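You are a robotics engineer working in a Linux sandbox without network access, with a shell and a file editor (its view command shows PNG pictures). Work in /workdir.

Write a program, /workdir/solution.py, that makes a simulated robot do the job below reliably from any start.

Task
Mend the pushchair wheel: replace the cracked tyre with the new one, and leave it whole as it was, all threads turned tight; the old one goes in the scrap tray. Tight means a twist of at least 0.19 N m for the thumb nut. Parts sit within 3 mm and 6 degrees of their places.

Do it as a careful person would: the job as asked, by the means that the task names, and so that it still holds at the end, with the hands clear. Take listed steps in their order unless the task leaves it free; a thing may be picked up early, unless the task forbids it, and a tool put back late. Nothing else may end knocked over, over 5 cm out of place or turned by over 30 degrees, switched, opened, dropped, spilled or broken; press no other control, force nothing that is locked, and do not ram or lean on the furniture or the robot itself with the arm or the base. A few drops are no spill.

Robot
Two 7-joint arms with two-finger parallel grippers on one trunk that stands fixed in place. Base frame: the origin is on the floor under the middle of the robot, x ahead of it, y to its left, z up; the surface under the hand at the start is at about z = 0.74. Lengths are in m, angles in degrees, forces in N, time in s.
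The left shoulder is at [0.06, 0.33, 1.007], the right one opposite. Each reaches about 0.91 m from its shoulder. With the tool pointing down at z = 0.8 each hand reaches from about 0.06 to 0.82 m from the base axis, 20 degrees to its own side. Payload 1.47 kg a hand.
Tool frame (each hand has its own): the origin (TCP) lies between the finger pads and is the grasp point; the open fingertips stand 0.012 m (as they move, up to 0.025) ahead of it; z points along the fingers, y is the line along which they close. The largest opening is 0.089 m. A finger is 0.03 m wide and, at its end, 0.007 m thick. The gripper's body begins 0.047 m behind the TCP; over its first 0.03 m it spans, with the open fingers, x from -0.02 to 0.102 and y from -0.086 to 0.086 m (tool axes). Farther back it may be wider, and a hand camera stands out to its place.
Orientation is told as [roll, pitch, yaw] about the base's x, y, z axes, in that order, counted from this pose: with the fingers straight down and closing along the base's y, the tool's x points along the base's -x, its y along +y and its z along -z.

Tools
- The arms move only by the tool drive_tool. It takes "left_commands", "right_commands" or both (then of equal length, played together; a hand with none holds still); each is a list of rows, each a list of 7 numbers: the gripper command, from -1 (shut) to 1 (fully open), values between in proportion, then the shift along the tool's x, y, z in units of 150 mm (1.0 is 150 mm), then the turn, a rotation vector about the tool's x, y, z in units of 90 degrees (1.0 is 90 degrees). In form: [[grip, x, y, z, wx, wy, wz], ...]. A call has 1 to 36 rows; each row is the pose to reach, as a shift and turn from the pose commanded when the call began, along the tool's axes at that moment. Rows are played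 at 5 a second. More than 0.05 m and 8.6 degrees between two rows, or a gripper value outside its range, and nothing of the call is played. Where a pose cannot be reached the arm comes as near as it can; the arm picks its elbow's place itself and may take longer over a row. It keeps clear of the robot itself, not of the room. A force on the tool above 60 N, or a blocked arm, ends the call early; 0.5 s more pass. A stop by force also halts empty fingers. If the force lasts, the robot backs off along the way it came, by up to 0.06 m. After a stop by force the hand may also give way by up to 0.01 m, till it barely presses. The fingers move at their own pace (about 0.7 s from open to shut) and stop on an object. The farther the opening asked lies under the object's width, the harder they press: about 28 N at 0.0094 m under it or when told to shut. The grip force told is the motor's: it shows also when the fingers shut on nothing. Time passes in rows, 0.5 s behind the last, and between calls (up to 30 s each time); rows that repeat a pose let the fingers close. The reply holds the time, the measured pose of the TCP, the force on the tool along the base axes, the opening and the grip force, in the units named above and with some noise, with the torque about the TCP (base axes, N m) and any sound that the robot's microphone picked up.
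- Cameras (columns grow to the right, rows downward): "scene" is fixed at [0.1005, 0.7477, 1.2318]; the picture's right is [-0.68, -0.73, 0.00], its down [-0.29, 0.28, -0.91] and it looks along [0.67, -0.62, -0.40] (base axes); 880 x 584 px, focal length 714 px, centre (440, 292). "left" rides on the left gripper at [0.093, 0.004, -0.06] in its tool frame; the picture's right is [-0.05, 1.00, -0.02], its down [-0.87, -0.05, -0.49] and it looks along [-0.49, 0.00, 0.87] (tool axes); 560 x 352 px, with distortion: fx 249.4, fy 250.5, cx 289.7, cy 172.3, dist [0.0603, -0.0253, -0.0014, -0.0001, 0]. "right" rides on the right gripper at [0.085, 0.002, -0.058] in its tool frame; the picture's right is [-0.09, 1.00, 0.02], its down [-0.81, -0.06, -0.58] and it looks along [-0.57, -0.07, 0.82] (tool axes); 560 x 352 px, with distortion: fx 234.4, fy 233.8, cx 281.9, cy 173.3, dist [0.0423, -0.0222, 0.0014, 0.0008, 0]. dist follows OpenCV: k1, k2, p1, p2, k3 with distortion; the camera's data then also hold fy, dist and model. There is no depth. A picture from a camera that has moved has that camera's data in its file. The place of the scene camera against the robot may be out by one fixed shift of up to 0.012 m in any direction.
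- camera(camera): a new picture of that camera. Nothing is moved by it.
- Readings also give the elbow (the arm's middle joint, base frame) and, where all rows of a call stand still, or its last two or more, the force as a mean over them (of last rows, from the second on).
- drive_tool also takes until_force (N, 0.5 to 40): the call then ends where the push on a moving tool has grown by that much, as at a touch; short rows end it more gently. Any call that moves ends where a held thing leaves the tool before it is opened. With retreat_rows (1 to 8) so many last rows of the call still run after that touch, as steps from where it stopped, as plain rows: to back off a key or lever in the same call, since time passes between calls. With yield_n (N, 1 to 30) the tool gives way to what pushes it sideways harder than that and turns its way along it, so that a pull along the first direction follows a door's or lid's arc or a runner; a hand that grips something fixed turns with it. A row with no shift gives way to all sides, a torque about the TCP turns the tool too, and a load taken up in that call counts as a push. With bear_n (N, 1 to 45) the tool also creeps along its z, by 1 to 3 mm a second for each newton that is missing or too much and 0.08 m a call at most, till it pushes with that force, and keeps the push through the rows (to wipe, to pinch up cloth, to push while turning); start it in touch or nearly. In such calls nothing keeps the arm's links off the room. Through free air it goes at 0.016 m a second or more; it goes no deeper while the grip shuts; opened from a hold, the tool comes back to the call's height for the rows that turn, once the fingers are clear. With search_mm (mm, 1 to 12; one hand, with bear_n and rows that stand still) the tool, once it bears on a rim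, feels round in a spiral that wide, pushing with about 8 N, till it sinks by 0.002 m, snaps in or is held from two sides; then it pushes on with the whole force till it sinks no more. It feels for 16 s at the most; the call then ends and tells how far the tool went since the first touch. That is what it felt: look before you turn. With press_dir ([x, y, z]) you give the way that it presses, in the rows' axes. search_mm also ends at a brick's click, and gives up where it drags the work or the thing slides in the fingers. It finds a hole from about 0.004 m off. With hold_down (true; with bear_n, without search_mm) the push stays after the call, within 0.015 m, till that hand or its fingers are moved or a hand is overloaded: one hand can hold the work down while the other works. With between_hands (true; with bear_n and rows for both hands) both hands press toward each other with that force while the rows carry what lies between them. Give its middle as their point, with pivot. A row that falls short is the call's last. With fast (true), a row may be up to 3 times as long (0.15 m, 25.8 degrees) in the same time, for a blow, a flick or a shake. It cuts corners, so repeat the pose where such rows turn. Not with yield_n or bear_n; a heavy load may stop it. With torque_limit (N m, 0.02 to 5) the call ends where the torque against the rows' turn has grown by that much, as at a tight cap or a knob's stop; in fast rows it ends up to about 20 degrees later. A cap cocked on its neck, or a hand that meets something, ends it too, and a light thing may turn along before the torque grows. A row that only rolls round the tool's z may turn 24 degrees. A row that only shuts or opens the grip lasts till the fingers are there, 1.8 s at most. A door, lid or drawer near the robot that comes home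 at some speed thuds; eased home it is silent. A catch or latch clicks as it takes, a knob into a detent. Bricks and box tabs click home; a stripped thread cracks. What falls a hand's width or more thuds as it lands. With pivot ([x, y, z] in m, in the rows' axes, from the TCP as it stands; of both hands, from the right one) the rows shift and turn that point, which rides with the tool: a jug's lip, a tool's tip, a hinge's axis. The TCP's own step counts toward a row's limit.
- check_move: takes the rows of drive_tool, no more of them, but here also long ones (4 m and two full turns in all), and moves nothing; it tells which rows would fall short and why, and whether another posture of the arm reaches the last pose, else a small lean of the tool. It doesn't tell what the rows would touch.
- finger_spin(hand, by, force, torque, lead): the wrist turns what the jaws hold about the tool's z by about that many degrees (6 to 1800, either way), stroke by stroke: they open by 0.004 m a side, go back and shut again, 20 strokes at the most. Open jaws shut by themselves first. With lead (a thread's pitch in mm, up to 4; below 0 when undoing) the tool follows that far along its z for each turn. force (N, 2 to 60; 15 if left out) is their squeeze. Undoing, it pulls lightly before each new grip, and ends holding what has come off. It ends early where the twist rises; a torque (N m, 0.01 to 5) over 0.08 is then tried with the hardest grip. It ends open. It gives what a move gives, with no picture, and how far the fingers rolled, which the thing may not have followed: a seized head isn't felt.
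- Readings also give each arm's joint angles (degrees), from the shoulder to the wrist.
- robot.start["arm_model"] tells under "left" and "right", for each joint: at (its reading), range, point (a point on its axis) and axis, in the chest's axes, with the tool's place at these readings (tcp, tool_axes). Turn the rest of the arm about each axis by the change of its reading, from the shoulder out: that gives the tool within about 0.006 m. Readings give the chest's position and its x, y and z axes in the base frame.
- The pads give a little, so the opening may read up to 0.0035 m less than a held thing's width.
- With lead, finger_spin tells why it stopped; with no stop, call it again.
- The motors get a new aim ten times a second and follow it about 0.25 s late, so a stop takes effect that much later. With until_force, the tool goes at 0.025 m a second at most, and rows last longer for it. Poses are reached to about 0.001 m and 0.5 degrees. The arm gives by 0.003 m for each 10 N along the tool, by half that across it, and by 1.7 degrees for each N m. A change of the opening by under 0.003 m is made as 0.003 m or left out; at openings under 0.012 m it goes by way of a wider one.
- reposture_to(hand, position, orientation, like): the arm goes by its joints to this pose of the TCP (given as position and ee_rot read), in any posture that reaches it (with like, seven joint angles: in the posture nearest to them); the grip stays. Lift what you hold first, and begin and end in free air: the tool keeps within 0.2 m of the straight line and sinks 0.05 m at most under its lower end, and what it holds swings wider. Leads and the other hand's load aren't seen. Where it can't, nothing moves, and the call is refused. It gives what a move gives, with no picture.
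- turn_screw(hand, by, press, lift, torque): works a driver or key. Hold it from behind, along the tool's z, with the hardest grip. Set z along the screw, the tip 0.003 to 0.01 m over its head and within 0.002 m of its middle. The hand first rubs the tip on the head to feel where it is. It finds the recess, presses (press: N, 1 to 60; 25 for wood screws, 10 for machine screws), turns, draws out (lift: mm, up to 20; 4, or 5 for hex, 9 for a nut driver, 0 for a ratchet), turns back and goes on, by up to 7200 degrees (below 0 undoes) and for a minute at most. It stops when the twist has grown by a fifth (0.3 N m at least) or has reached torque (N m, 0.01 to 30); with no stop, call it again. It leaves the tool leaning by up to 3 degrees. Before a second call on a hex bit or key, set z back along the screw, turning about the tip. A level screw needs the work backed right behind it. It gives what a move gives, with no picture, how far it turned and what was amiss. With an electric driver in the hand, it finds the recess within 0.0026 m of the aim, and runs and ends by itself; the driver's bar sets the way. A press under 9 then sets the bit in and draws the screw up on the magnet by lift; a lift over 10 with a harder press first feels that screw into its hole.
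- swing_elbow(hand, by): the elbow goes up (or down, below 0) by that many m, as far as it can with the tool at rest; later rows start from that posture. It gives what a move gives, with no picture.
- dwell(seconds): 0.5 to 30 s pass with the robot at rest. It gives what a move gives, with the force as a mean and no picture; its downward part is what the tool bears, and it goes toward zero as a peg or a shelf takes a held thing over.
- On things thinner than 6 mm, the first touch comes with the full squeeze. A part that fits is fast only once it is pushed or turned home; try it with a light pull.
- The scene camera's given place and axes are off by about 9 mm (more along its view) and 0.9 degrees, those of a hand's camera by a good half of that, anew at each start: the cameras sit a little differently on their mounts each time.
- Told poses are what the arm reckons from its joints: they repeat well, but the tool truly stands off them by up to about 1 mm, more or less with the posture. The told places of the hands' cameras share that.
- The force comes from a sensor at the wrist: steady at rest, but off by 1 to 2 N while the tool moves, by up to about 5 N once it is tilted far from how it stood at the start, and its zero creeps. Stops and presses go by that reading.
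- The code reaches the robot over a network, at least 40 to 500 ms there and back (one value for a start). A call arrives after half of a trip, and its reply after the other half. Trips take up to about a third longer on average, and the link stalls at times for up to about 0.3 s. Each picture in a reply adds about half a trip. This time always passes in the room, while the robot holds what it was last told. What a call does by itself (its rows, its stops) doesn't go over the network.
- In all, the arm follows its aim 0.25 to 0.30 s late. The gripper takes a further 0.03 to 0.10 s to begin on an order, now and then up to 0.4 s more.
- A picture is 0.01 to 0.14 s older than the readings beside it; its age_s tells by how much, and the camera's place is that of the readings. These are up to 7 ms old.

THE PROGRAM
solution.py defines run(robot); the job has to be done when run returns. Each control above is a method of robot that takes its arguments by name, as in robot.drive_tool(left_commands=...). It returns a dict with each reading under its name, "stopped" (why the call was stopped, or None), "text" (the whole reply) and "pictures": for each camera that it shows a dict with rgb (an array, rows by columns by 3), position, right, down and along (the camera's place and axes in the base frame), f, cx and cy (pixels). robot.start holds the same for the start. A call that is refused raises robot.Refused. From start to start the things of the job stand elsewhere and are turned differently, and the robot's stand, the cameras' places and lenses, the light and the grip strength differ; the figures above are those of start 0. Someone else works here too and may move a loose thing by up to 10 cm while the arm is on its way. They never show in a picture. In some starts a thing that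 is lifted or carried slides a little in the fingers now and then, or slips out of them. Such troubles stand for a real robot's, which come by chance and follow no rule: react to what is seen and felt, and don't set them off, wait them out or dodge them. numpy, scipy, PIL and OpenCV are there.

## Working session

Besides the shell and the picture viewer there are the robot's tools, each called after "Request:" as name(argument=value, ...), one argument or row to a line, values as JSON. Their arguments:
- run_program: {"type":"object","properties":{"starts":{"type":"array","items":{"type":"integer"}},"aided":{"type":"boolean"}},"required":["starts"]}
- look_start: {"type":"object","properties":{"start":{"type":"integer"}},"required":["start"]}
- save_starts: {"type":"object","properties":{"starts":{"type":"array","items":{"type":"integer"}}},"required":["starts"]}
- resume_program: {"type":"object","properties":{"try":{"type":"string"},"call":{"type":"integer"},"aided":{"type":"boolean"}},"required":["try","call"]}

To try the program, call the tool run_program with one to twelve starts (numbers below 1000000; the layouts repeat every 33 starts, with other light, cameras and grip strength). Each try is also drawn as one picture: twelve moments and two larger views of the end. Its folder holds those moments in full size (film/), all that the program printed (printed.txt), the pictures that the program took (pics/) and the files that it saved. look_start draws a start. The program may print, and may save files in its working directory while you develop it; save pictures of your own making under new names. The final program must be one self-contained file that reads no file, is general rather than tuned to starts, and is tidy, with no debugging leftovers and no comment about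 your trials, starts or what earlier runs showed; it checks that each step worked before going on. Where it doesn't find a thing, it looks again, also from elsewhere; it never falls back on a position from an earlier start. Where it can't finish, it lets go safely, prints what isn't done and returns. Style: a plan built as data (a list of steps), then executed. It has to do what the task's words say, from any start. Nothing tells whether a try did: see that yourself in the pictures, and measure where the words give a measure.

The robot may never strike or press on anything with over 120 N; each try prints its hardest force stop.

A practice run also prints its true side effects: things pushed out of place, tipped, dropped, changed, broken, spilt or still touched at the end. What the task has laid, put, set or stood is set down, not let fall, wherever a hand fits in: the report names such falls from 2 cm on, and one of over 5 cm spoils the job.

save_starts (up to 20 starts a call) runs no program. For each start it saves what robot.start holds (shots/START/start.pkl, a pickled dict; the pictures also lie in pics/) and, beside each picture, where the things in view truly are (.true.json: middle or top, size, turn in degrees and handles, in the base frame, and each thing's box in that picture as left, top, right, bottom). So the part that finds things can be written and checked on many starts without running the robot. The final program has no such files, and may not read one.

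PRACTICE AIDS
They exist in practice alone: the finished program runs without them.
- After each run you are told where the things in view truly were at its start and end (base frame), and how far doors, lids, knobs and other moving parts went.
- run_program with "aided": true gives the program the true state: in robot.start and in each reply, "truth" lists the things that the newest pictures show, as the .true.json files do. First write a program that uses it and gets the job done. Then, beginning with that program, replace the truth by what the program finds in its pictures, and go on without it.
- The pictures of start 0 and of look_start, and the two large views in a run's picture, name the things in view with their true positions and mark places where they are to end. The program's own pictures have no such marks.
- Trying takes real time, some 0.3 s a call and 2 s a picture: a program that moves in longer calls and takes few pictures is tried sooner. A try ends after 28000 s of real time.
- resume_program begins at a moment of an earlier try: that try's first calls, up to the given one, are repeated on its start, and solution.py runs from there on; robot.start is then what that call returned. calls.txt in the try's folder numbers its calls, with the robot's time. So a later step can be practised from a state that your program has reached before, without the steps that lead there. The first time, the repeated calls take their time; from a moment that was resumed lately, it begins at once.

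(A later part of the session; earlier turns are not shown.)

```bash
cd /workdir/dev; sed -n 1,360p job.py
```

```text
# ---------------------------------------------------------------- the work

TOLD_TABLE = 0.74
TRAVEL_HEIGHT = 0.185
WORKING_TURN = -60  # of the hand against the arm's bearing: the camera is then on the robot's side
SURE, FAIR = 0.6, 0.48  # the share of a contour that has to lie on edges: anywhere, and in a known place
TOPPLED = 45  # the lean from which on a part has to be stood up again
ROUGH = [0.01, 0.01, 0.01, 0, 0, 0]  # the slack of a first fit
TIGHT = 0.3  # N m
UNSURE_LEVELS = (-0.016, -0.008, 0.0, 0.008, 0.016)  # to try while the table and the cameras are not measured

Hold = namedtuple("Hold", "part foot axes")  # in the tool's axes


class Job:
    """What is known of the work, and the skills that the plan calls. Each step may be begun again."""

    def __init__(self, robot):
        self.robot = robot
        readings = dict(robot.start)
        self.arms = [Arm(robot, side, readings) for side in SHOULDERS]
        self.main = self.arm = self.arms[0]
        self.hub = np.array([0.55, 0.0, TOLD_TABLE])  # where the axle meets the table
        self.map = self.tray = self.hold = self.spokes = None
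        self.poses = {}

    # ------------------------------------------------------------ getting about

    @property
    def table(self):
        return self.hub[2]

    @property
    def travel_level(self):
        hanging = self.hold.foot[2] + self.hold.part.droop(self.held_pose()[1]) if self.hold else 0.0
        return self.table + max(TRAVEL_HEIGHT, AXLE_TOP + 0.011 + hanging)

    def partner(self, arm):
        return next(other for other in self.arms if other is not arm)

    def rise(self):
        if self.arm.aim[2] < self.travel_level - 0.003:
            self.arm.move(at_height(self.arm.aim, self.travel_level), step=0.01 if self.hold else 0.025)

    def travel(self, place, angles, gap=None):
        """Goes up, over everything on the table, and down to a pose."""
        self.rise()
        self.arm.raise_elbow()
        over = at_height(place, max(place[2], self.travel_level))
        self.arm.move(over, place, angles=angles, gap=gap, step=0.03 if self.hold else 0.04, rest=1)

    def hover(self, place, height, turn):
        """Holds the hand over a place, or as near to that as it reaches."""
        place = self.arm.nearest_reached(at_height(place, self.table + height))
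        self.travel(place, [0, 0, self.arm.azimuth(place) + turn])

    def stand_aside(self, arm):
        """Lifts a hand high in front of its own shoulder, where its elbow keeps clear of the walls too."""
        self.arm = arm
        self.hover(arm.shoulder + [0.3, 0, 0], 0.5, np.clip(arm.yaw - arm.azimuth(arm.aim), -340, -20))

    def work_with(self, arm):
        if arm is not self.arm:
            self.stand_aside(self.arm)
            self.arm = arm

    def begin_with(self, arm):
        self.stand_aside(self.partner(arm))
        self.main = self.arm = arm

    # ------------------------------------------------------------ looking

    def look(self):
        arm = self.arm
        picture = self.robot.camera(camera=arm.side)["pictures"][arm.side]
        return View(picture, (arm.place, arm.axes, arm.gap), arm.mount)

    def views_of(self, place, height, spread, first_turn=WORKING_TURN):
        """Pictures of a place, each from somewhere else."""
        limit = max(abs(place[1]), 0.36)
        for turn, aside, higher in ((first_turn, 0, 0), (-20, 1, 0), (-110, -1, 0), (-10, 0, 0.08)):
            self.hover([place[0], np.clip(place[1] + aside * spread, -limit, limit)], height + higher, turn)
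            yield self.look()

    def on_wheel(self, part):
        """Whether the axle runs through the part."""
        foot = self.poses[part].foot
        return apart(foot, self.hub) < max(0.012, 0.85 * part.offset) and foot[2] > self.table + 0.02

    def on_table(self, part):
        _, foot, axes = self.poses[part]
        return abs(foot[2] - self.table) < 0.003 and lean(axes) < 8 and not self.in_tray(foot, -part.radius / 2)

    def seated(self, part, proud):
        _, foot, axes = self.poses[part]
        return (self.on_wheel(part) and apart(foot, self.hub) < 0.003 and lean(axes) < 4
                and foot[2] < self.table + part.seat + proud + 0.0025)

    def in_tray(self, places, margin):
        return np.abs((places - self.tray.foot) @ self.tray.axes)[..., :2].max(-1) < 0.1 - margin

    def spot_on_axle(self, view, part):
        feet = self.hub + np.arange(part.seat - 0.002, part.entry + 0.004, 0.001)[:, None] * UP
        shape = replace(part.shape, drums=[*part.shape.drums, (0.0056, 0, AXLE_TOP - part.seat)])
        if not part.offset:
            return search(view, shape, part.colour, feet, [0.0003, 0.0003, 0.005, 0.01, 0.01, 0])
        attitudes = [UPRIGHT] + [tipped(toward, 6) for toward in range(0, 360, 45)]
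        return search(view, shape, part.colour, self.vacant(part, feet), [0.003, 0.003, 0.005, 0.1, 0.1, 0], attitudes)

    def vacant(self, part, feet):
        """The feet at which a part would not be mistaken for another of its shape."""
        for other, pose in self.poses.items():
            if other is not part and other.shape is part.shape:
                feet = feet[apart(feet, pose.foot) > 0.03]
        return feet

    def ground(self, view, middle, reach):
        """A fine grid on the table and the tray's floor, as far as the wheel does not hide them."""
        feet = level_grid(at_height(middle, self.table), reach, 0.002)
        feet = feet[ray_radii(feet - self.hub, view.position - self.hub, 0.0, 0.06)[0] > 0.055]
        feet[self.in_tray(feet, 0.0), 2] += TRAY_FLOOR
        return feet

    def spot_standing(self, view, part, reach):
        feet = self.vacant(part, self.ground(view, self.poses[part].foot, reach))
        on_table = search(view, part.shape, part.colour, feet, [0.005, 0.005, 0.0003, 0, 0, 0])
        return best_of(seen for seen, least in ((on_table, SURE), (self.spot_on_axle(view, part), FAIR))
                       if seen.share > least)

    def spot_again(self, view, part, pose):
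        slack = [0.003, 0.003, 0.05 * part.radius, 0.03, 0.03, 0.05 * (lean(pose.axes) > TOPPLED)]
        seen = fit_pose(view, part.shape, pose.foot, pose.axes, slack)
        return seen if seen.share > FAIR else UNSEEN

    def spot_fallen(self, view, part, reach):
        """Looks for a large part that leans on something, or a small one on its side or on top of the wheel."""
        middle = self.poses[part].foot
        if part.radius > 0.05:
            feet = self.vacant(part, level_grid(at_height(middle, self.table), reach, 0.006, np.arange(0, 0.1, 0.02)))
            attitudes = [tipped(toward, by) for by, apart_by in ((0, 360), (15, 60), (30, 30))
                         for toward in range(0, 360, apart_by)]
            seen = search(view, part.shape, part.colour, feet, [0.02] * 3 + [0.3, 0.3, 0], attitudes, coarse=True)
            return seen if seen.share > FAIR and seen.foot[2] > self.table - 0.005 else UNSEEN
        feet = self.ground(view, middle, reach) + part.radius * UP
        attitudes = [tipped(toward, 90) for toward in range(0, 360, 15)]
        lying = search(view, part.shape, part.colour, feet, [0.005, 0.005, 0.0005, 0, 0, 0.2], attitudes)
        feet = level_grid(self.hub, 0.066, 0.0015, (0.078,))
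        attitudes = attitudes[::2] + [UPRIGHT] + [tipped(toward, 15) for toward in range(0, 360, 60)]
        seen = best_of([lying] + [search(view, part.shape, part.colour,
                                         feet[apart(feet, self.hub) > 0.02] + part.droop(axes) * UP,
                                         [0.005, 0.005, 0.002] + [0.15] * 3, [axes]) for axes in attitudes])
        return seen if seen.share > SURE + 0.1 else UNSEEN

    def tell_ends(self, view, seen):
        """The cap's outline is much the same either way round: its open end tells which way it lies."""
        facing = unit(view.position - seen.foot - CAP.height / 2 * seen.axes[:, 2]) @ seen.axes[:, 2]
        mouth_first = CAP.turned_over(seen) if facing > 0 else seen
        mouth = fit_pose(view, CAP_MOUTH, mouth_first.foot, mouth_first.axes, [0.002] * 3 + [0] * 3)
        if abs(facing) < 0.3:
            return UNSEEN
        return mouth_first if mouth.share > SURE else CAP.turned_over(mouth_first)

    def note(self, part, seen):
        """Keeps a sighting; how a round part is turned about its axis is carried over from before."""
        tilt = tipped(bearing(seen.axes[:, 2]), lean(seen.axes))
        self.poses[part] = seen._replace(axes=tilt @ spun(bearing(self.poses[part].axes[:, 0])))

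    def confirmed(self, part, seen):
        """Whether a part is where it was expected, or else shows in its new place from another side as well."""
        if np.linalg.norm(seen.foot - self.poses[part].foot) < 0.015:
            return True
        first = self.arm.yaw - self.arm.azimuth(self.arm.aim)
        for turn in (-20, -110, -200):
            if abs(turn - first) > 35:
                self.hover(seen.foot, TRAVEL_HEIGHT, turn)
                if self.spot_again(self.look(), part, seen).share > 0.8 * seen.share:
                    return True
        return False

    def locate(self, part):
        for reach, height in ((0.13, TRAVEL_HEIGHT), (0.4, 0.26)):
            for view in self.views_of(self.poses[part].foot, height, reach / 2):
                for spot in (self.spot_standing, self.spot_fallen):
                    seen = spot(view, part, reach)
                    if seen.share and part is CAP and apart(seen.foot, self.hub) > 0.005:
                        seen = self.tell_ends(view, seen)
                    if seen.share and self.confirmed(part, seen):
                        self.note(part, seen)
                        return self.note_spokes(view) if part is RIM else None
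        raise Trouble(f"the {part.name} is not to be seen")

    def note_spokes(self, view):
        pose = self.poses[RIM]
        turn = wrap(spoke_angle([view], pose.foot) - self.spokes - bearing(pose.axes[:, 0]), 60)
        self.poses[RIM] = pose._replace(axes=pose.axes @ spun(turn))

    def spot_tray(self, view, middle, reach):
        attitudes = [spun(angle) for angle in range(0, 90, 5)]
        feet = level_grid(at_height(middle, self.table), reach, 0.004)
        if self.hold:
            view.tyre_in_hand = self.held_pose()
        slack = [0.01, 0.01, 0.001 if self.arm.mount.any() else 0.01, 0, 0, 0.1]
        seen = search(view, TRAY_SHAPE, ORANGE, feet, slack, attitudes)
        if seen.share > SURE + 0.1:
            self.tray = seen._replace(foot=at_height(seen.foot, self.table))
        return seen.share > SURE + 0.1

    def locate_tray(self):
        if not any(self.spot_tray(view, self.tray.foot, 0.15) for view in self.views_of(self.tray.foot, 0.24, 0.1)):
            raise Trouble("the scrap tray is not to be seen")

    def calibrate(self, shape, colour, crisp_shape, foot):
        """Sees a round thing from all sides, which tells both its foot and how the camera sits on the hand."""
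        self.hover(foot, 0.215, -40)
        views = []
        for height, turns in ((0.215, (-40, -160, -280)), (0.16, (-280, -160, -40))):
            for turn in turns:
                place = self.arm.nearest_reached(at_height(foot, self.table + height))
                self.arm.move(place, angles=[0, 0, self.arm.azimuth(foot) + turn], gap=FULL_GAP, rest=2)
                views.append(self.look())
        feet = level_grid(foot, 0.03, 0.0015, np.arange(-0.016, 0.017, 0.004))
        sightings = [search(view, shape, colour, feet, ROUGH) for view in views]
        if sum(seen.share > 0.5 for seen in sightings) < 4:
            raise Trouble("the hand's camera does not show the work clearly")
        start = at_height(np.mean([seen.foot for seen in sightings if seen.share > 0.5], axis=0), foot[2])
        numbers, share = match_contours(views, crisp_shape, lambda n: (start + [n[0], n[1], 0], UPRIGHT),
                                        [0.01] * 2 + [0.005] * 3 + [0.01] * 3, FAR, mount_of=lambda n: n[2:])
        if share < SURE:
            raise Trouble("the hand camera's pictures do not agree")
        self.arm.mount = numbers[2:]
        return start + [numbers[0], numbers[1], 0], views

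    # ------------------------------------------------------------ making room

    def obstacles(self, but=None):
        """Upright drums round all that stands on the table, as rows of x, y, top and radius."""
        drums = [(*(self.hub + top * UP), radius) for top, radius in STAND]
        drums += [(*(self.tray.foot + self.tray.axes @ point), 0.003) for point in TRAY_SHAPE.points]
        drums += [(*(pose.foot + part.height * UP), part.radius) for part, pose in self.poses.items() if part is not but]
        return np.array(drums + [(*point, 0.006) for point in self.map.clutter])

    def yaws(self, place):
        """The yaws that the wrist allows at a place."""
        return self.arm.azimuth(place) + np.arange(-350, 0, 10)

    def roomiest(self, part, hand_poses):
        """The (place, angles) that leave the hand most room while it handles this part."""
        drums, underside = self.obstacles(but=part), hand_underside(part.opening)
        drums = drums[apart(drums, hand_poses[0][0]) < 0.33]

        def cost(hand_pose):
            place, angles = hand_pose
            axes = tool_axes(angles)
            points = (place + underside @ axes.T)[:, None]
            room = np.maximum(apart(points, drums) - drums[:, 3], points[..., 2] - drums[:, 2]).min(1, initial=1)
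            spare = self.arm.spare_reach(place - HAND_LENGTH * axes[:, 2], self.travel_level)
            awkward = abs(angles[2] - self.arm.azimuth(place) - WORKING_TURN) / 200 - 10 * min(spare, 0.1)
            return 1e4 * ((np.maximum(0.015 - room, 0) ** 2).sum() + max(0.006 - spare, 0)) + awkward + angles[1] / 20

        return min(hand_poses, key=cost)

    def roomiest_yaw(self, foot):
        return self.roomiest(self.hold.part, [self.hand_pose(foot, yaw) for yaw in self.yaws(foot)])[1][2]

    def free_spot(self, radius, arms, but=None):
        """A bare place near the wheel, well within reach, with room for the fingers round it."""
        cells, drums = self.map.cells, self.obstacles(but)
        usable = (self.map.room > radius) & (apart(cells, self.hub) < 0.4) & ~self.in_tray(cells, 0.0)
        cells, room = cells[usable], self.map.room[usable]
        room = np.minimum(room + 0.015, (apart(cells[:, None], drums) - drums[:, 3]).min(1)) - radius
        spare = np.min([arm.spare_reach(cells, self.table + TRAVEL_HEIGHT) for arm in arms], axis=0)
        far = apart(cells, self.hub)
        merit = 8 * np.minimum(room, 0.05) + 2 * np.minimum(spare, 0.11) - np.abs(far - 0.16)
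        merit[(room < 0.012) | (spare < -radius / 2)] = -np.inf
        if not np.isfinite(merit).any():
            raise Trouble("there is no room on the table")
        return at_height(cells[merit.argmax()], self.table)

    # ------------------------------------------------------------ handling

    def held_pose(self):
        return self.arm.place + self.arm.axes @ self.hold.foot, self.arm.axes @ self.hold.axes

    def hand_pose(self, foot, yaw):
        """Where the hand has to be for the held part to stand on this place, as nearly upright as it can."""
        x, y, z = TOOL_DOWN @ self.hold.axes[:, 2]
        angles = [*np.clip(np.degrees([np.arcsin(y), -np.arctan2(x, z)]), -22, [22, 48]), yaw]
        axes = tool_axes(angles)
        return foot + self.hold.part.droop(axes @ self.hold.axes) * UP - axes @ self.hold.foot, angles

    def askew(self):
        return lean(TOOL_DOWN @ self.hold.axes) > 12

    def gripping(self, part):
        return self.arm.gap > 0.35 * part.width and self.arm.read("finger_force") > 5

    def require_grip(self):
        if not self.gripping(self.hold.part):
            raise Trouble(f"the {self.hold.part.name} has slipped out of the fingers")

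    def check_hold(self):
        """Sees how the part sits in the fingers now. Returns whether that could be made out."""
        self.require_grip()
        part, view, frame = self.hold.part, self.look(), self.arm.axes
        foot, axes = self.held_pose()
        slack = [0.004, 0.001, 0.004, 0.1, 0.1, 0] if part.offset else [0.0007, 0.0002, 0.004, 0.01, 0.04, 0]
        seen = fit_pose(view, part.shape, foot, axes, slack, frame)
        if seen.share < 0.8:
            shifts = [(x, 0, z) for x in np.arange(-0.01, 0.011, 0.001) for z in np.arange(-0.01, 0.017, 0.001)]
            sags = (-8, -4, 0, 4, 8) if part.offset else (0,)
            attitudes = [turned(frame @ np.radians([sag, swing, 0])) @ axes
                         for sag in sags for swing in range(-30, 31, 5)]
            slid = search(view, part.shape, part.colour, foot + np.array(shifts) @ frame.T, slack, attitudes, frame)
            seen = slid if slid.share > seen.share + 0.08 else seen
        if seen.share > 0.45:
            self.hold = Hold(part, (seen.foot - self.arm.place) @ frame, frame.T @ seen.axes)
        return seen.share > 0.45

    def grasps(self, part):
        """The hand's poses that take a part as it lies: along its axis, or so that it can be tipped upright."""
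        _, foot, axes = self.poses[part]
        axis, yaws = axes[:, 2] if lean(axes) > 4 else UP, self.yaws(foot)
        if lean(axes) < TOPPLED:
            for yaw in yaws:
                x, y, z = axis @ spun(yaw)
                angles = [-np.degrees(np.arcsin(y)), np.degrees(np.arctan2(x, z)), yaw]
                for side in {part.offset, -part.offset}:
                    yield foot - tool_axes(angles) @ [0, side, part.depth], angles
            return
        if lean(axes) < 180 - TOPPLED:
            yaws = [yaws.mean() + wrap(bearing(axis) + end - yaws.mean()) for end in ((180,) if part is CAP else (0, 180))]
        middle = foot + part.height / 2 * axis
        for angles in ([0, pitch, yaw] for pitch in (-22, 0, 20) for yaw in yaws):
            across, _, along = tool_axes(angles).T
            level = foot[2] - part.droop(axes) + 0.002 + 0.015 * abs(across[2]) - tip_length(part.width) * along[2]
            yield middle + along * (level - middle[2]) / along[2], angles

    def reach_for(self, part):
        """Sets the open fingers round a part, looking again on the way down."""
        before = self.poses[part]
        place, angles = self.roomiest(part, list(self.grasps(part)))
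        clear = part.height + tip_length(part.opening) - part.depth + (0.022 if lean(before.axes) > TOPPLED else 0.01)
        back = -clear * tool_axes(angles)[:, 2]
        self.travel(at_height(place + back, self.travel_level), angles, part.opening)
        if self.on_table(part) or self.seated(part, part.proud):
            self.arm.move(place + back, rest=1)
            seen = self.spot_standing(self.look(), part, 0.02)
        elif self.arm.feel_down(place + back, 8, step=0.02):
            raise Trouble(f"the hand met something on the way to the {part.name}")
        else:
            seen = self.spot_again(self.look(), part, before)
        if not seen.share or np.linalg.norm(seen.foot - before.foot) > 0.008:
            raise Trouble(f"the {part.name} is no longer where it was")
        self.note(part, seen)
        if self.seated(part, 0.0) and not part.offset:
            self.note(part, seen._replace(foot=self.hub + part.seat * UP))
        _, foot, axes = self.poses[part]
        place = place + foot - before.foot
        self.arm.move(place + back, place, step=0.004, until_force=4)
```

```bash
cd /workdir/dev; sed -n 360,700p job.py; cat debug.py drops.py tv.py lg st.py pm.py ed.py
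```

```text
        self.arm.move(place + back, place, step=0.004, until_force=4)
        if np.linalg.norm(self.arm.place - place) > 0.0035:
            raise Trouble(f"the fingers met something on the way to the {part.name}")
        if fit_pose(self.look(), part.shape, foot, axes, [0.002] * 3 + [0] * 3).share < 0.4:
            raise Trouble(f"the {part.name} is not between the fingers")

    def pick(self, part):
        """Takes a part from where it was last seen, and lifts it."""
        arm = self.arm
        self.reach_for(part)
        in_hand = (self.poses[part].foot - arm.place) @ arm.axes
        if part is NUT and self.on_wheel(NUT):
            self.unscrew()
        else:
            arm.move(gap=0)
        if not self.gripping(part) or abs(arm.gap - part.width) > 0.005:
            raise Trouble(f"the fingers did not get hold of the {part.name}")
        in_hand[1] = np.copysign(part.offset, in_hand[1])
        self.hold = Hold(part, in_hand, arm.axes.T @ self.poses[part].axes)
        start, way = arm.aim, self.way_out(part)
        if way and arm.move(*(start + way), step=0.004, until_force=12):
            self.require_grip()
            arm.move(start, step=0.004, until_force=20)
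            self.release()
            raise Trouble(f"the {part.name} caught on something")
        self.rise()
        self.check_hold()

    def way_out(self, part):
        """The shifts that free a part from the wheel before it is lifted straight up."""
        _, foot, axes = self.poses[part]
        if part.offset and self.seated(part, 0.0):
            # A tyre tips in the fingers, and wedges on the inner rim unless it is eased toward its far side.
            inward = heading(bearing(foot - self.arm.aim))
            return [0.001 * inward + 0.014 * UP, 0.007 * inward + 0.026 * UP]
        if part.offset and self.on_wheel(part):
            return [0.045 * axes[:, 2]]
        if foot[2] < self.table + 0.04 and apart(foot, self.hub) < part.radius + 0.075:
            return [0.005 * UP, 0.005 * UP + 0.02 * heading(bearing(foot - self.hub))]
        return []

    def follow_nut(self):
        """Sets the open fingers level with the nut, wherever it stands on its thread."""
        seen = self.spot_on_axle(self.look(), NUT)
        if seen.share > SURE:
            self.poses[NUT] = seen
        self.arm.move(at_height(self.hub, self.poses[NUT].foot[2] + NUT.depth),
                      angles=[0, 0, self.arm.yaw], gap=NUT.opening, step=0.005)

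    def unscrew(self):
        for by, force in [(360, 60)] + [(1800, 40)] * 6:
            if not self.seated(NUT, NUT.proud - 0.004):
                # A nut that was let go at the very end of its thread catches there until it is turned forward.
                self.arm.spin(by=150, force=20, lead=THREAD_PITCH_MM)
            if "come off" in self.arm.spin(by=-by, force=force, lead=-THREAD_PITCH_MM):
                return
            self.follow_nut()
        raise Trouble("the thumb nut does not come off")

    def release(self):
        part = self.hold.part
        self.poses[part] = Sighting(1.0, *self.held_pose())
        self.arm.move(gap=self.arm.gap + 0.014)
        self.hold = None
        self.rise()

    def carry(self, foot, yaw):
        """Brings the held part over a place. Returns whether its hold could be made out there."""
        place, angles = self.hand_pose(foot, yaw)
        self.travel(at_height(place, self.travel_level), angles)
        return self.check_hold()

    def lower(self, foot, yaw):
        place, angles = self.hand_pose(foot, yaw)
        self.arm.move(at_height(place, self.arm.aim[2]), place, angles=angles, step=0.02, rest=1)

    def set_down(self, foot, watch=lambda: None):
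        """Stands the held part on a free place; watch looks at that place on the way down."""
        part, yaw = self.hold.part, self.roomiest_yaw(foot)
        self.carry(foot, yaw)
        watch()
        self.lower(foot + 0.04 * UP, yaw)
        watch()
        known = self.check_hold()
        place = self.hand_pose(foot, yaw)[0]
        touched = self.arm.feel_down(place - 0.012 * UP)
        self.require_grip()
        if not touched or (known and self.arm.place[2] > place[2] + 0.012):
            self.map.clutter = np.vstack([self.map.clutter, foot + 0.03 * UP])
            raise Trouble(f"the {part.name} did not come to rest where it should")
        self.release()

    def park(self, *also_for):
        part = self.hold.part
        self.set_down(self.free_spot(part.radius, [self.arm, *also_for], but=part))
        self.locate(part)

    def take(self, part, carrier):
        """Gets a part into this arm's hand; one out of its reach is handed over by way of the table."""
        if not self.hold:
            arms = [self.main] if self.on_wheel(part) else [carrier, self.partner(carrier)]
            self.pick_with(self.first_to_reach(arms, part, self.poses[part].foot), part)
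        if self.arm is not carrier:
            self.park(carrier)
            self.pick_with(carrier, part)

    def first_to_reach(self, arms, part, foot):
        for arm in arms:
            if arm.spare_reach(foot, self.table + TRAVEL_HEIGHT) + part.offset > 0.008:
                return arm
        raise Trouble(f"no arm reaches as far as it must with the {part.name}")

    def pick_with(self, arm, part):
        if arm is not self.arm:
            self.work_with(arm)
            if not arm.mount.any():
                self.calibrate(part.shape, part.colour, part.shape, self.poses[part].foot)
            self.locate(part)
        self.pick(part)

    def put_on(self):
        """Slides the held part over the axle, turned as it was, and feels for the way in if it catches."""
        arm, part = self.arm, self.hold.part
        seat = self.hub + (part.seat + part.proud) * UP
        yaw = self.roomiest_yaw(seat)
        if part in (RIM, SPACER, CAP):
            azimuth = arm.azimuth(self.hub)
            turn = wrap(180 - azimuth - bearing((TOOL_DOWN @ self.hold.axes)[:, 0])) - 180
            yaw = azimuth + np.clip(turn, -355, -5)
        if self.askew() or not self.carry(seat, yaw) or self.askew():
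            self.park()
            raise Trouble(f"the {part.name} sat askew in the fingers")
        self.lower(self.hub + (part.entry + 0.008) * UP, yaw)
        self.check_hold()
        home = self.hand_pose(seat, yaw)[0]
        arm.move(at_height(home, arm.aim[2]), angles=self.hand_pose(seat, yaw)[1])
        arm.feel_down(home - 0.005 * UP)
        self.require_grip()
        if arm.place[2] > home[2] + 0.004:
            arm.move(rest=2, bear_n=6, search_mm=5)
            self.require_grip()
        if arm.place[2] > home[2] + 0.004:
            raise Trouble(f"the {part.name} did not slide on")
        self.release()

    # ------------------------------------------------------------ the plan's steps

    def find_wheel(self):
        def spot_wheel(view):
            return search(view, WHEEL_SHAPE, RED, level_grid(self.hub, 0.55, 0.0025, UNSURE_LEVELS), ROUGH)

        wheel = best_of(spot_wheel(View(picture)) for picture in self.robot.start["pictures"].values())
        for arm in self.arms:
            if wheel.share < SURE:
                self.begin_with(arm)
                ahead = self.hub + [-0.1, arm.shoulder[1] / 2, 0]
                wheel = next((seen for seen in map(spot_wheel, self.views_of(ahead, 0.33, 0.15))
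                              if seen.share > SURE), UNSEEN)
        if wheel.share < SURE:
            raise Trouble("the wheel is not to be seen")
        self.hub = at_height(wheel.foot, TOLD_TABLE)
        self.begin_with(min(self.arms, key=lambda arm: apart(arm.shoulder, self.hub)))

    def survey(self):
        """Finds the new tyre, the tray and the bare parts of the table, and the wheel again."""
        views, wheel, tyre = [], UNSEEN, UNSEEN
        feet = level_grid(self.hub, 0.48, 0.003, UNSURE_LEVELS)
        for view in self.views_of(self.hub - 0.18 * heading(self.arm.azimuth(self.hub)), 0.36, 0.18, -10):
            views.append(view)
            wheel = best_of([wheel, search(view, WHEEL_SHAPE, RED, feet[apart(feet, self.hub) < 0.1], ROUGH)])
            tyre = best_of([tyre, search(view, TYRE_SHAPE, BLACK, feet[apart(feet, self.hub) > 0.1], ROUGH)])
            self.spot_tray(view, self.hub, 0.5)
            if self.tray and min(wheel.share, tyre.share) > SURE:
                self.hub, self.poses[NEW_TYRE] = at_height(wheel.foot, self.table), tyre
                known = [(self.hub, 0.11), (tyre.foot, 0.1), (self.tray.foot, 0.165)]
                self.map = TableMap(views[0], self.hub, known)
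                return
        raise Trouble("the wheel, the new tyre and the scrap tray are not all to be seen")

    def feel_table(self):
        spot = self.free_spot(0.02, [self.arm]) + tip_length(0) * UP
        self.travel(spot + 0.03 * UP, [0, 0, self.arm.azimuth(spot) + WORKING_TURN], gap=0)
        heights = []
        for _ in range(2):
            if not self.arm.feel_down(spot - 0.03 * UP):
                raise Trouble("the fingers did not meet the table")
            heights.append(self.arm.place[2] - tip_length(0))
            self.arm.move(self.arm.aim + 0.008 * UP)
        if np.ptp(heights) > 0.0015:
            raise Trouble("two touches of the table disagree")
        self.hub = at_height(self.hub, np.mean(heights))
        self.poses[NEW_TYRE] = self.poses[NEW_TYRE]._replace(foot=at_height(self.poses[NEW_TYRE].foot, self.table))

    def measure_axle(self):
        self.hub, views = self.calibrate(WHEEL_SHAPE, RED, FLANGE_SHAPE, self.hub)
        self.spokes = spoke_angle(views, self.hub + RIM.seat * UP)
        for part in (CAP, NUT, SPACER, RIM, OLD_TYRE):
            self.poses[part] = Sighting(1.0, self.hub + part.seat * UP, UPRIGHT)

    def set_aside(self, part):
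        if not self.hold:
            self.locate(part)
            if self.on_table(part):
                return
        self.take(part, self.main)
        self.park()
        if not self.on_table(part):
            raise Trouble(f"the {part.name} does not stand on the table")

    def scrap(self, part):
        def scrapped():
            self.locate(part)
            return self.in_tray(self.poses[part].foot, 0.065)

        def watch_tray():
            if self.spot_tray(self.look(), goal, 0.13) and apart(self.tray.foot, goal) > 0.012:
                raise Trouble("the scrap tray is no longer where it was")

        if not self.hold:
            self.locate_tray()
            if scrapped():
                return
        self.take(part, self.first_to_reach([self.main, self.partner(self.main)], part, self.tray.foot))
        self.locate_tray()
        goal = at_height(self.tray.foot, self.table + TRAY_FLOOR)
        self.set_down(goal, watch_tray)
        self.locate_tray()
        if not scrapped():
            raise Trouble(f"the {part.name} does not lie in the tray")

    def mount(self, part):
        if not self.hold:
            self.work_with(self.main)
            self.locate(part)
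            if self.seated(part, part.proud):
                return
        self.take(part, self.main)
        self.put_on()
        self.locate(part)
        if not self.seated(part, part.proud):
            raise Trouble(f"the {part.name} does not sit in its place")

    def tighten(self):
        arm = self.main
        self.mount(NUT)
        level = self.poses[NUT].foot[2] + NUT.depth
        self.travel(at_height(self.hub, level), [0, 0, arm.azimuth(self.hub) + WORKING_TURN], NUT.opening)
        for _ in range(8):
            stopped = arm.spin(by=1800, force=20, lead=THREAD_PITCH_MM, torque=TIGHT)
            self.follow_nut()
            if "twist" in stopped:
                break
        if not self.seated(NUT, 0.0):
            self.set_aside(NUT)
            raise Trouble("the thumb nut did not run down to its seat")
        if "twist" not in arm.spin(by=40, force=20, lead=THREAD_PITCH_MM, torque=TIGHT):
            raise Trouble("the thumb nut does not resist a second twist")
        self.rise()

    def press_cap(self):
        arm = self.main
        self.mount(CAP)
        top = self.hub + (CAP.seat + CAP.height + tip_length(0)) * UP
        for force in (30, 44):
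            if not arm.last_heard("snap"):
                self.travel(top + 0.01 * UP, [0, 0, arm.azimuth(self.hub) + WORKING_TURN], gap=0)
                if arm.feel_down(top - 0.008 * UP):
                    arm.press(force)
                self.rise()
        arm.move(gap=CAP.opening)
        self.locate(CAP)
        if not arm.last_heard("snap") or not self.seated(CAP, 0.0):
            raise Trouble("the hub cap did not snap home")

    def withdraw(self):
        self.stand_aside(self.arm)

    # ------------------------------------------------------------ after a trouble

    def recover(self):
        """Lifts the hand clear: with the part if that is still held and comes freely, else with open fingers."""
        if self.hold and (not self.gripping(self.hold.part)
                          or self.arm.move(at_height(self.arm.aim, self.travel_level), until_force=20)):
            self.poses[self.hold.part] = Sighting(0.0, *self.held_pose())
            self.hold = None
        if not self.hold:
            self.arm.move(gap=max(self.arm.gap + 0.012, 0.04))
            self.work_with(self.main)
        self.rise()

    def let_go(self):
        if self.hold:
            self.set_down(self.free_spot(self.hold.part.radius, [self.arm], but=self.hold.part))
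        self.withdraw()


# ---------------------------------------------------------------- the plan

PLAN = [
    ("find the wheel", Job.find_wheel),
    ("look over the table", Job.survey),
    ("feel the table's height", Job.feel_table),
    ("measure where the axle is", Job.measure_axle),
    ("pull the hub cap off", Job.set_aside, CAP),
    ("unscrew the thumb nut", Job.set_aside, NUT),
    ("take the spacer off", Job.set_aside, SPACER),
    ("take the outer rim off", Job.set_aside, RIM),
    ("put the cracked tyre in the scrap tray", Job.scrap, OLD_TYRE),
    ("fit the new tyre", Job.mount, NEW_TYRE),
    ("fit the outer rim", Job.mount, RIM),
    ("fit the spacer", Job.mount, SPACER),
    ("fit the thumb nut and turn it tight", Job.tighten),
    ("fit the hub cap and press it home", Job.press_cap),
    ("take the hands clear", Job.withdraw),
]
TRIES = 8


def attempt(job, title, action, *arguments):
    """Runs one action. Returns whether it worked."""
    try:
        action(job, *arguments)
        return True
    except (Trouble, job.robot.Refused) as trouble:
        print(f"Trying to {title}: {trouble}")
        return False


def run(robot):
    job = Job(robot)
    for number, step in enumerate(PLAN):
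        for _ in range(TRIES):
            if attempt(job, *step):
                break
            attempt(job, "lift the hand clear", Job.recover)
        else:
            attempt(job, "let go", Job.let_go)
            print("Not done:", "; ".join(title for title, *_ in PLAN[number:]))
            return
    print("The wheel is mended, and the cracked tyre lies in the scrap tray.")


# ---------------------------------------------------------------- DEBUG (not in the final file)
import pickle as _pickle, traceback as _tb, time as _time
np.set_printoptions(suppress=True, precision=1, linewidth=200)
_T = {}; _N = [0]; _J = []; _LAST = [None]; _EL = {}
_NAME = {'spacer': 'axle spacer'}
def _now(): return _J[0].arm.readings['time'] if _J else 0
def _log(*a):
    with open('log.txt', 'a') as f: print('[%4.0f]' % _now(), *a, file=f)
def _terr(part, foot, axes):
    t = _T.get(_NAME.get(part.name, part.name))
    if not t: return ''
    if foot is None: return 'true %s tilt %s' % ((t['centre'] - _J[0].hub) * 1000, t['tilt'])
    return 'err %s tilt %s yaw %s' % ((foot + part.height / 2 * axes[:, 2] - t['centre']) * 1000, t['tilt'], t['yaw'])
def _look(self):
    arm = self.arm
    r = self.robot.camera(camera=arm.side)
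    for t in r.get('truth') or []: _T[t['name']] = t
    pic = r['pictures'][arm.side]
    tag = [f.name for f in _tb.extract_stack() if f.name not in ('_look', 'w', '<genexpr>', 'views_of')][-1]
    _pickle.dump({'tag': tag, 'cam': arm.side, 'pic': pic, 'place': arm.place, 'axes': arm.axes, 'gap': arm.gap, 'truth': dict(_T), 'z0': self.table,
                  'now': [t['name'] for t in r.get('truth') or []], 'poses': {p.name: tuple(s) for p, s in self.poses.items()}, 'tray': self.tray and tuple(self.tray),
                  'hub': self.hub, 'mount': arm.mount, 'hold': self.hold and (self.hold.part.name, self.hold.foot, self.hold.axes)}, open('v%03d_%s.pkl' % (_N[0], tag), 'wb'))
    _N[0] += 1
    return View(pic, (arm.place, arm.axes, arm.gap), arm.mount)
Job.look = _look
def _after(cls, name, fn):
    old = getattr(cls, name)
    def w(self, *a, **k):
        t = _time.process_time(); r = old(self, *a, **k); _LAST[0] = _time.process_time() - t; fn(self, r, *a, **k); return r
    setattr(cls, name, w)
def _init(self, r, robot):
    _J.append(self)
    for t in robot.start.get('truth') or []: _T[t['name']] = t
_after(Job, '__init__', _init)
def _call(self, r, control, **k):
    e = self.read('elbow'); o = abs(e[1])
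    if o > max(_EL.get(self.side, 0) + 0.02, 0.42): _EL[self.side] = o; _log('ELBOW', self.side, e * 100, self.read('joint angles'), self.place * 100)
    ex = [x for x in r['text'].split('\n') if x and not x.startswith(('left_', 'right_', 'time', 'chest', 'truth', 'hardest press', 'stops so far')) and 'joints allow' not in x]
    if control == 'swing_elbow': return _log('swing')
    if control != 'drive_tool' or 'bear_n' in k or [x for x in ex if 'push on the tool' not in x and 'grew' not in x and not x.startswith('stopped in row')]:
        _log(control, [q for q in k if 'commands' not in q and control == 'drive_tool'], ex, 'p', (self.place - _J[0].hub) * 1000, 'yaw %.0f' % self.yaw, 'F', self.read('contact_force'), 'gap %.1f' % (self.gap * 1000))
_after(Arm, 'call', _call)
_after(Arm, 'feel_down', lambda s, r, low, *a, **k: _log('feel', r, 'rel', (s.place - low) * 1000, 'h %.1f' % (1000 * (s.place[2] - _J[0].table)), 'F', s.read('contact_force'), 'gap %.1f' % (s.gap * 1000)))
def _seen(name):
    def f(s, r, v, p, *a):
        p = p if isinstance(p, Part) else CAP
        _log('v%03d' % (_N[0] - 1), name, p.name, bool(r.share), '%.2f' % r.share, *(((r.foot - s.hub) * 1000, 'lean %.1f' % lean(r.axes)) if r.share else ()), _terr(p, r.foot, r.axes), '(%.0fs)' % _LAST[0] if _LAST[0] > 1.5 else '')
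    _after(Job, name, f)
for _n in ('spot_standing', 'spot_again', 'spot_fallen', 'tell_ends'): _seen(_n)
_after(Job, 'spot_tray', lambda s, r, *a: _log('v%03d' % (_N[0] - 1), 'tray', r, *(('%.2f' % s.tray.share, (s.tray.foot - s.hub) * 1000, 'scrap' in _T and (s.tray.foot - _T['scrap']['top'])[:2] * 1000) if r else ())))
_fp = fit_pose; _SH = []
def fit_pose(*a, **k):
    r = _fp(*a, **k); _SH.append(r.share); return r
_ch = Job.check_hold
def _check(s):
    del _SH[:]; r = _ch(s); x, y, z = TOOL_DOWN @ s.hold.axes[:, 2]
    _log('v%03d' % (_N[0] - 1), 'hold', s.hold.part.name, r, '%.2f/%.2f' % (_SH[0], max(_SH)), s.hold.foot * 1000, 'lean', np.degrees([y, np.arctan2(x, z)]), 'gap %.1f' % (s.arm.gap * 1000), _terr(s.hold.part, *s.held_pose()))
    return r
Job.check_hold = _check
_after(Job, 'reach_for', lambda s, r, p: _log('v%03d' % (_N[0] - 1), 'between', p.name, '%.2f' % _SH[-1]))
_after(Job, 'roomiest', lambda s, r, p, h: _log('roomiest', p.name, (r[0] - s.hub) * 1000, np.array(r[1]) - [0, 0, s.arm.azimuth(r[0])]))
_after(Job, 'calibrate', lambda s, r, *a: _log('cal', s.arm.side, r[0] * 1000, s.arm.mount[:3] * 1000, np.degrees(s.arm.mount[3:]), 'hub cap' in _T and (r[0] - [*_T['hub cap']['centre'][:2], _T['new tyre']['foot_top_z'][0]]) * 1000))
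def _map(s, r):
    n = 101; im = np.clip(s.map.room * 3000, 0, 255).reshape(n, n); im = np.dstack([im] * 3).astype(np.uint8)
    im.reshape(-1, 3)[cKDTree(s.map.cells[:, :2]).query(s.map.clutter[:, :2])[1]] = (0, 0, 255); cv2.imwrite('map.png', cv2.resize(im[::-1, ::-1], None, fx=3, fy=3, interpolation=cv2.INTER_NEAREST))
_after(Job, 'survey', _map)
_att = attempt
def attempt(job, title, action, *a):
    _log('==', title)
    def act(job, *a):
        try: (getattr(Job, action.__name__, action) if action.__name__ != 'w' else action)(job, *a)
        except BaseException as e:
            _log('TROUBLE', e, [f.name for f in _tb.extract_tb(e.__traceback__) if f.name not in ('w', 'act', 'move', 'play', '_play')]); raise
    return _att(job, title, act, *a)

# ---------------------------------------------------------------- practice only: let parts fall on purpose
_play0 = Arm.play; _D = {'hold': None, 'left': None, 'count': {}, 'step': None, 'rng': None}
_att1 = attempt
def attempt(job, title, action, *a):
    if title not in ('lift the hand clear', 'let go'): _D['step'] = title
    import io, contextlib
    with contextlib.redirect_stdout(io.StringIO()): return _att1(job, title, action, *a)
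def _play(self, poses, **options):
    job = _J[0]
    if _D['rng'] is None: _D['rng'] = np.random.default_rng(int(abs(self.place[0]) * 1e6) + SEED)
    if not job.hold: _D['hold'] = None
    elif _D['hold'] is None:
        _D['hold'] = True
        _D['left'] = _D['rng'].uniform(0.04, 0.3) if _D['count'].get(_D['step'], 0) < DROPS and not job.askew() else 99
    if job.hold and not options:
        way = np.cumsum([np.linalg.norm(b[0] - a[0]) for a, b in zip([(self.aim,)] + poses, poses)])
        if way[-1] > _D['left']:
            k = int(np.argmax(way > _D['left'])); _D['left'] = 99
            _D['count'][_D['step']] = _D['count'].get(_D['step'], 0) + 1
            _play0(self, poses[:k + 1])
            _log('DROP', job.hold.part.name, (job.held_pose()[0] - job.hub) * 1000)
            self.grip = 2 * (self.gap + 0.012) / FULL_GAP - 1
            _play0(self, poses[k + 1:k + 3] or [poses[k]]); self.grip = -1.0; _play0(self, [(self.aim, self.aim_angles)])
            raise Trouble('dropped on purpose')
        _D['left'] -= way[-1]
    return _play0(self, poses, **options)
Arm.play = _play
import pickle,glob,json,sys
from PIL import Image
for f in ('head.py','arm.py','vision.py','things.py'): exec(open('/workdir/dev/'+f).read())
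np.set_printoptions(suppress=True,precision=2,linewidth=170)
def ld(f,mount=np.zeros(6)):
    d=pickle.load(open(f,'rb')); v=View(d['pic'],(d['place'],d['axes'],d['gap']) if d['cam']!='scene' else None,mount); v.d=d; return v
def draw(v,shape,foot,axes,sc=4,pad=14,size=None):
    p,_=shape.contour((v.position-foot)@axes); P=foot+p@axes.T; s=v.shows(P); px=v.project(P)
    H,W=v.rgb.shape[:2]
    lo=np.clip(px.min(0)-pad,0,[W-9,H-9]).astype(int); hi=np.clip(px.max(0)+pad,lo+8,[W,H]).astype(int)
    if size: sc=size/max(hi-lo)
    im=cv2.resize(v.rgb[lo[1]:hi[1],lo[0]:hi[0]],None,fx=sc,fy=sc,interpolation=cv2.INTER_CUBIC)
    im=np.clip(im*min(2.5,230/np.percentile(im,99)),0,255).astype(np.uint8)
    for q,k in zip(px,s):
        q=(q-lo+0.5)*sc-0.5; cv2.circle(im,(int(round(q[0])),int(round(q[1]))),1,(0,255,0) if k else (0,0,255),-1)
    return im
def sheet(ims,cols,size,out='/tmp/m.png'):
    W=np.zeros((size*((len(ims)+cols-1)//cols),size*cols,3),np.uint8)
    for i,im in enumerate(ims):
        im=im[:size,:size]; W[size*(i//cols):size*(i//cols)+im.shape[0],size*(i%cols):size*(i%cols)+im.shape[1]]=im
    Image.fromarray(W).save(out)
#!/bin/bash
# lg run pattern lines [width]
sed -n "/$2/,\$p" /workdir/runs/$1/log.txt | head -${3:-20} | sed 's/array//g; s/  */ /g; s/; the commanded pose is now the measured one//' | cut -c1-${4:-210}
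import re,glob,sys,collections,numpy as np
R=collections.defaultdict(list)
for pat in sys.argv[1:]:
  for f in sorted(glob.glob(f'/workdir/runs/{pat}/log.txt')):
    for l in open(f):
        m=re.search(r'(v\d+) spot_standing (.*) (True|False) ([\d.]+) \[(.*?)\]',l)
        if m:
            p=[float(x) for x in m[5].split()]
            R[('spot',m[2],'axle' if p[2]>30 else 'table')].append((float(m[4]) if m[3]=='True' else 0,f.split('/')[-2][:3]+'_'+f.split('start')[1].split('/')[0]+m[1]))
        m=re.search(r'(v\d+) hold (.*) (True|False) [\d.]+/([\d.]+)',l)
        if m: R[('hold',m[2],'')].append((float(m[4]),f.split('/')[-2][:3]+'_'+f.split('start')[1].split('/')[0]+m[1]))
for k in sorted(R):
    v=sorted(R[k]); print(*k,len(v),'med %.2f'%np.median([x[0] for x in v]),' '.join('%.2f:%s'%x for x in v[:3]))
import sys,pickle,glob
from PIL import Image,ImageDraw
out,cols,sc=sys.argv[1],int(sys.argv[2]),float(sys.argv[3]); fs=sys.argv[4:]
crop=None
if fs[0].startswith('@'): crop=tuple(map(int,fs[0][1:].split(','))); fs=fs[1:]
ims=[]
for f in fs:
    im=Image.fromarray(pickle.load(open(f,'rb'))['pic']['rgb'])
    if crop: im=im.crop(crop)
    ims.append((f,im))
w,h=ims[0][1].size; w=int(w*sc); h=int(h*sc)
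W=Image.new('RGB',(w*cols,h*((len(ims)+cols-1)//cols)))
for i,(f,im) in enumerate(ims):
    im=im.resize((w,h),Image.BICUBIC); ImageDraw.Draw(im).text((3,3),f[5:-4],fill='yellow'); W.paste(im,(w*(i%cols),h*(i//cols)))
W.save(out)
def sub(f, old, new):
    s=open(f).read(); assert s.count(old)==1,(f,old,s.count(old)); open(f,'w').write(s.replace(old,new))
def between(f, a, b, new):
    s=open(f).read(); i=s.index(a); j=s.index(b,i); open(f,'w').write(s[:i]+new+s[j:])
```

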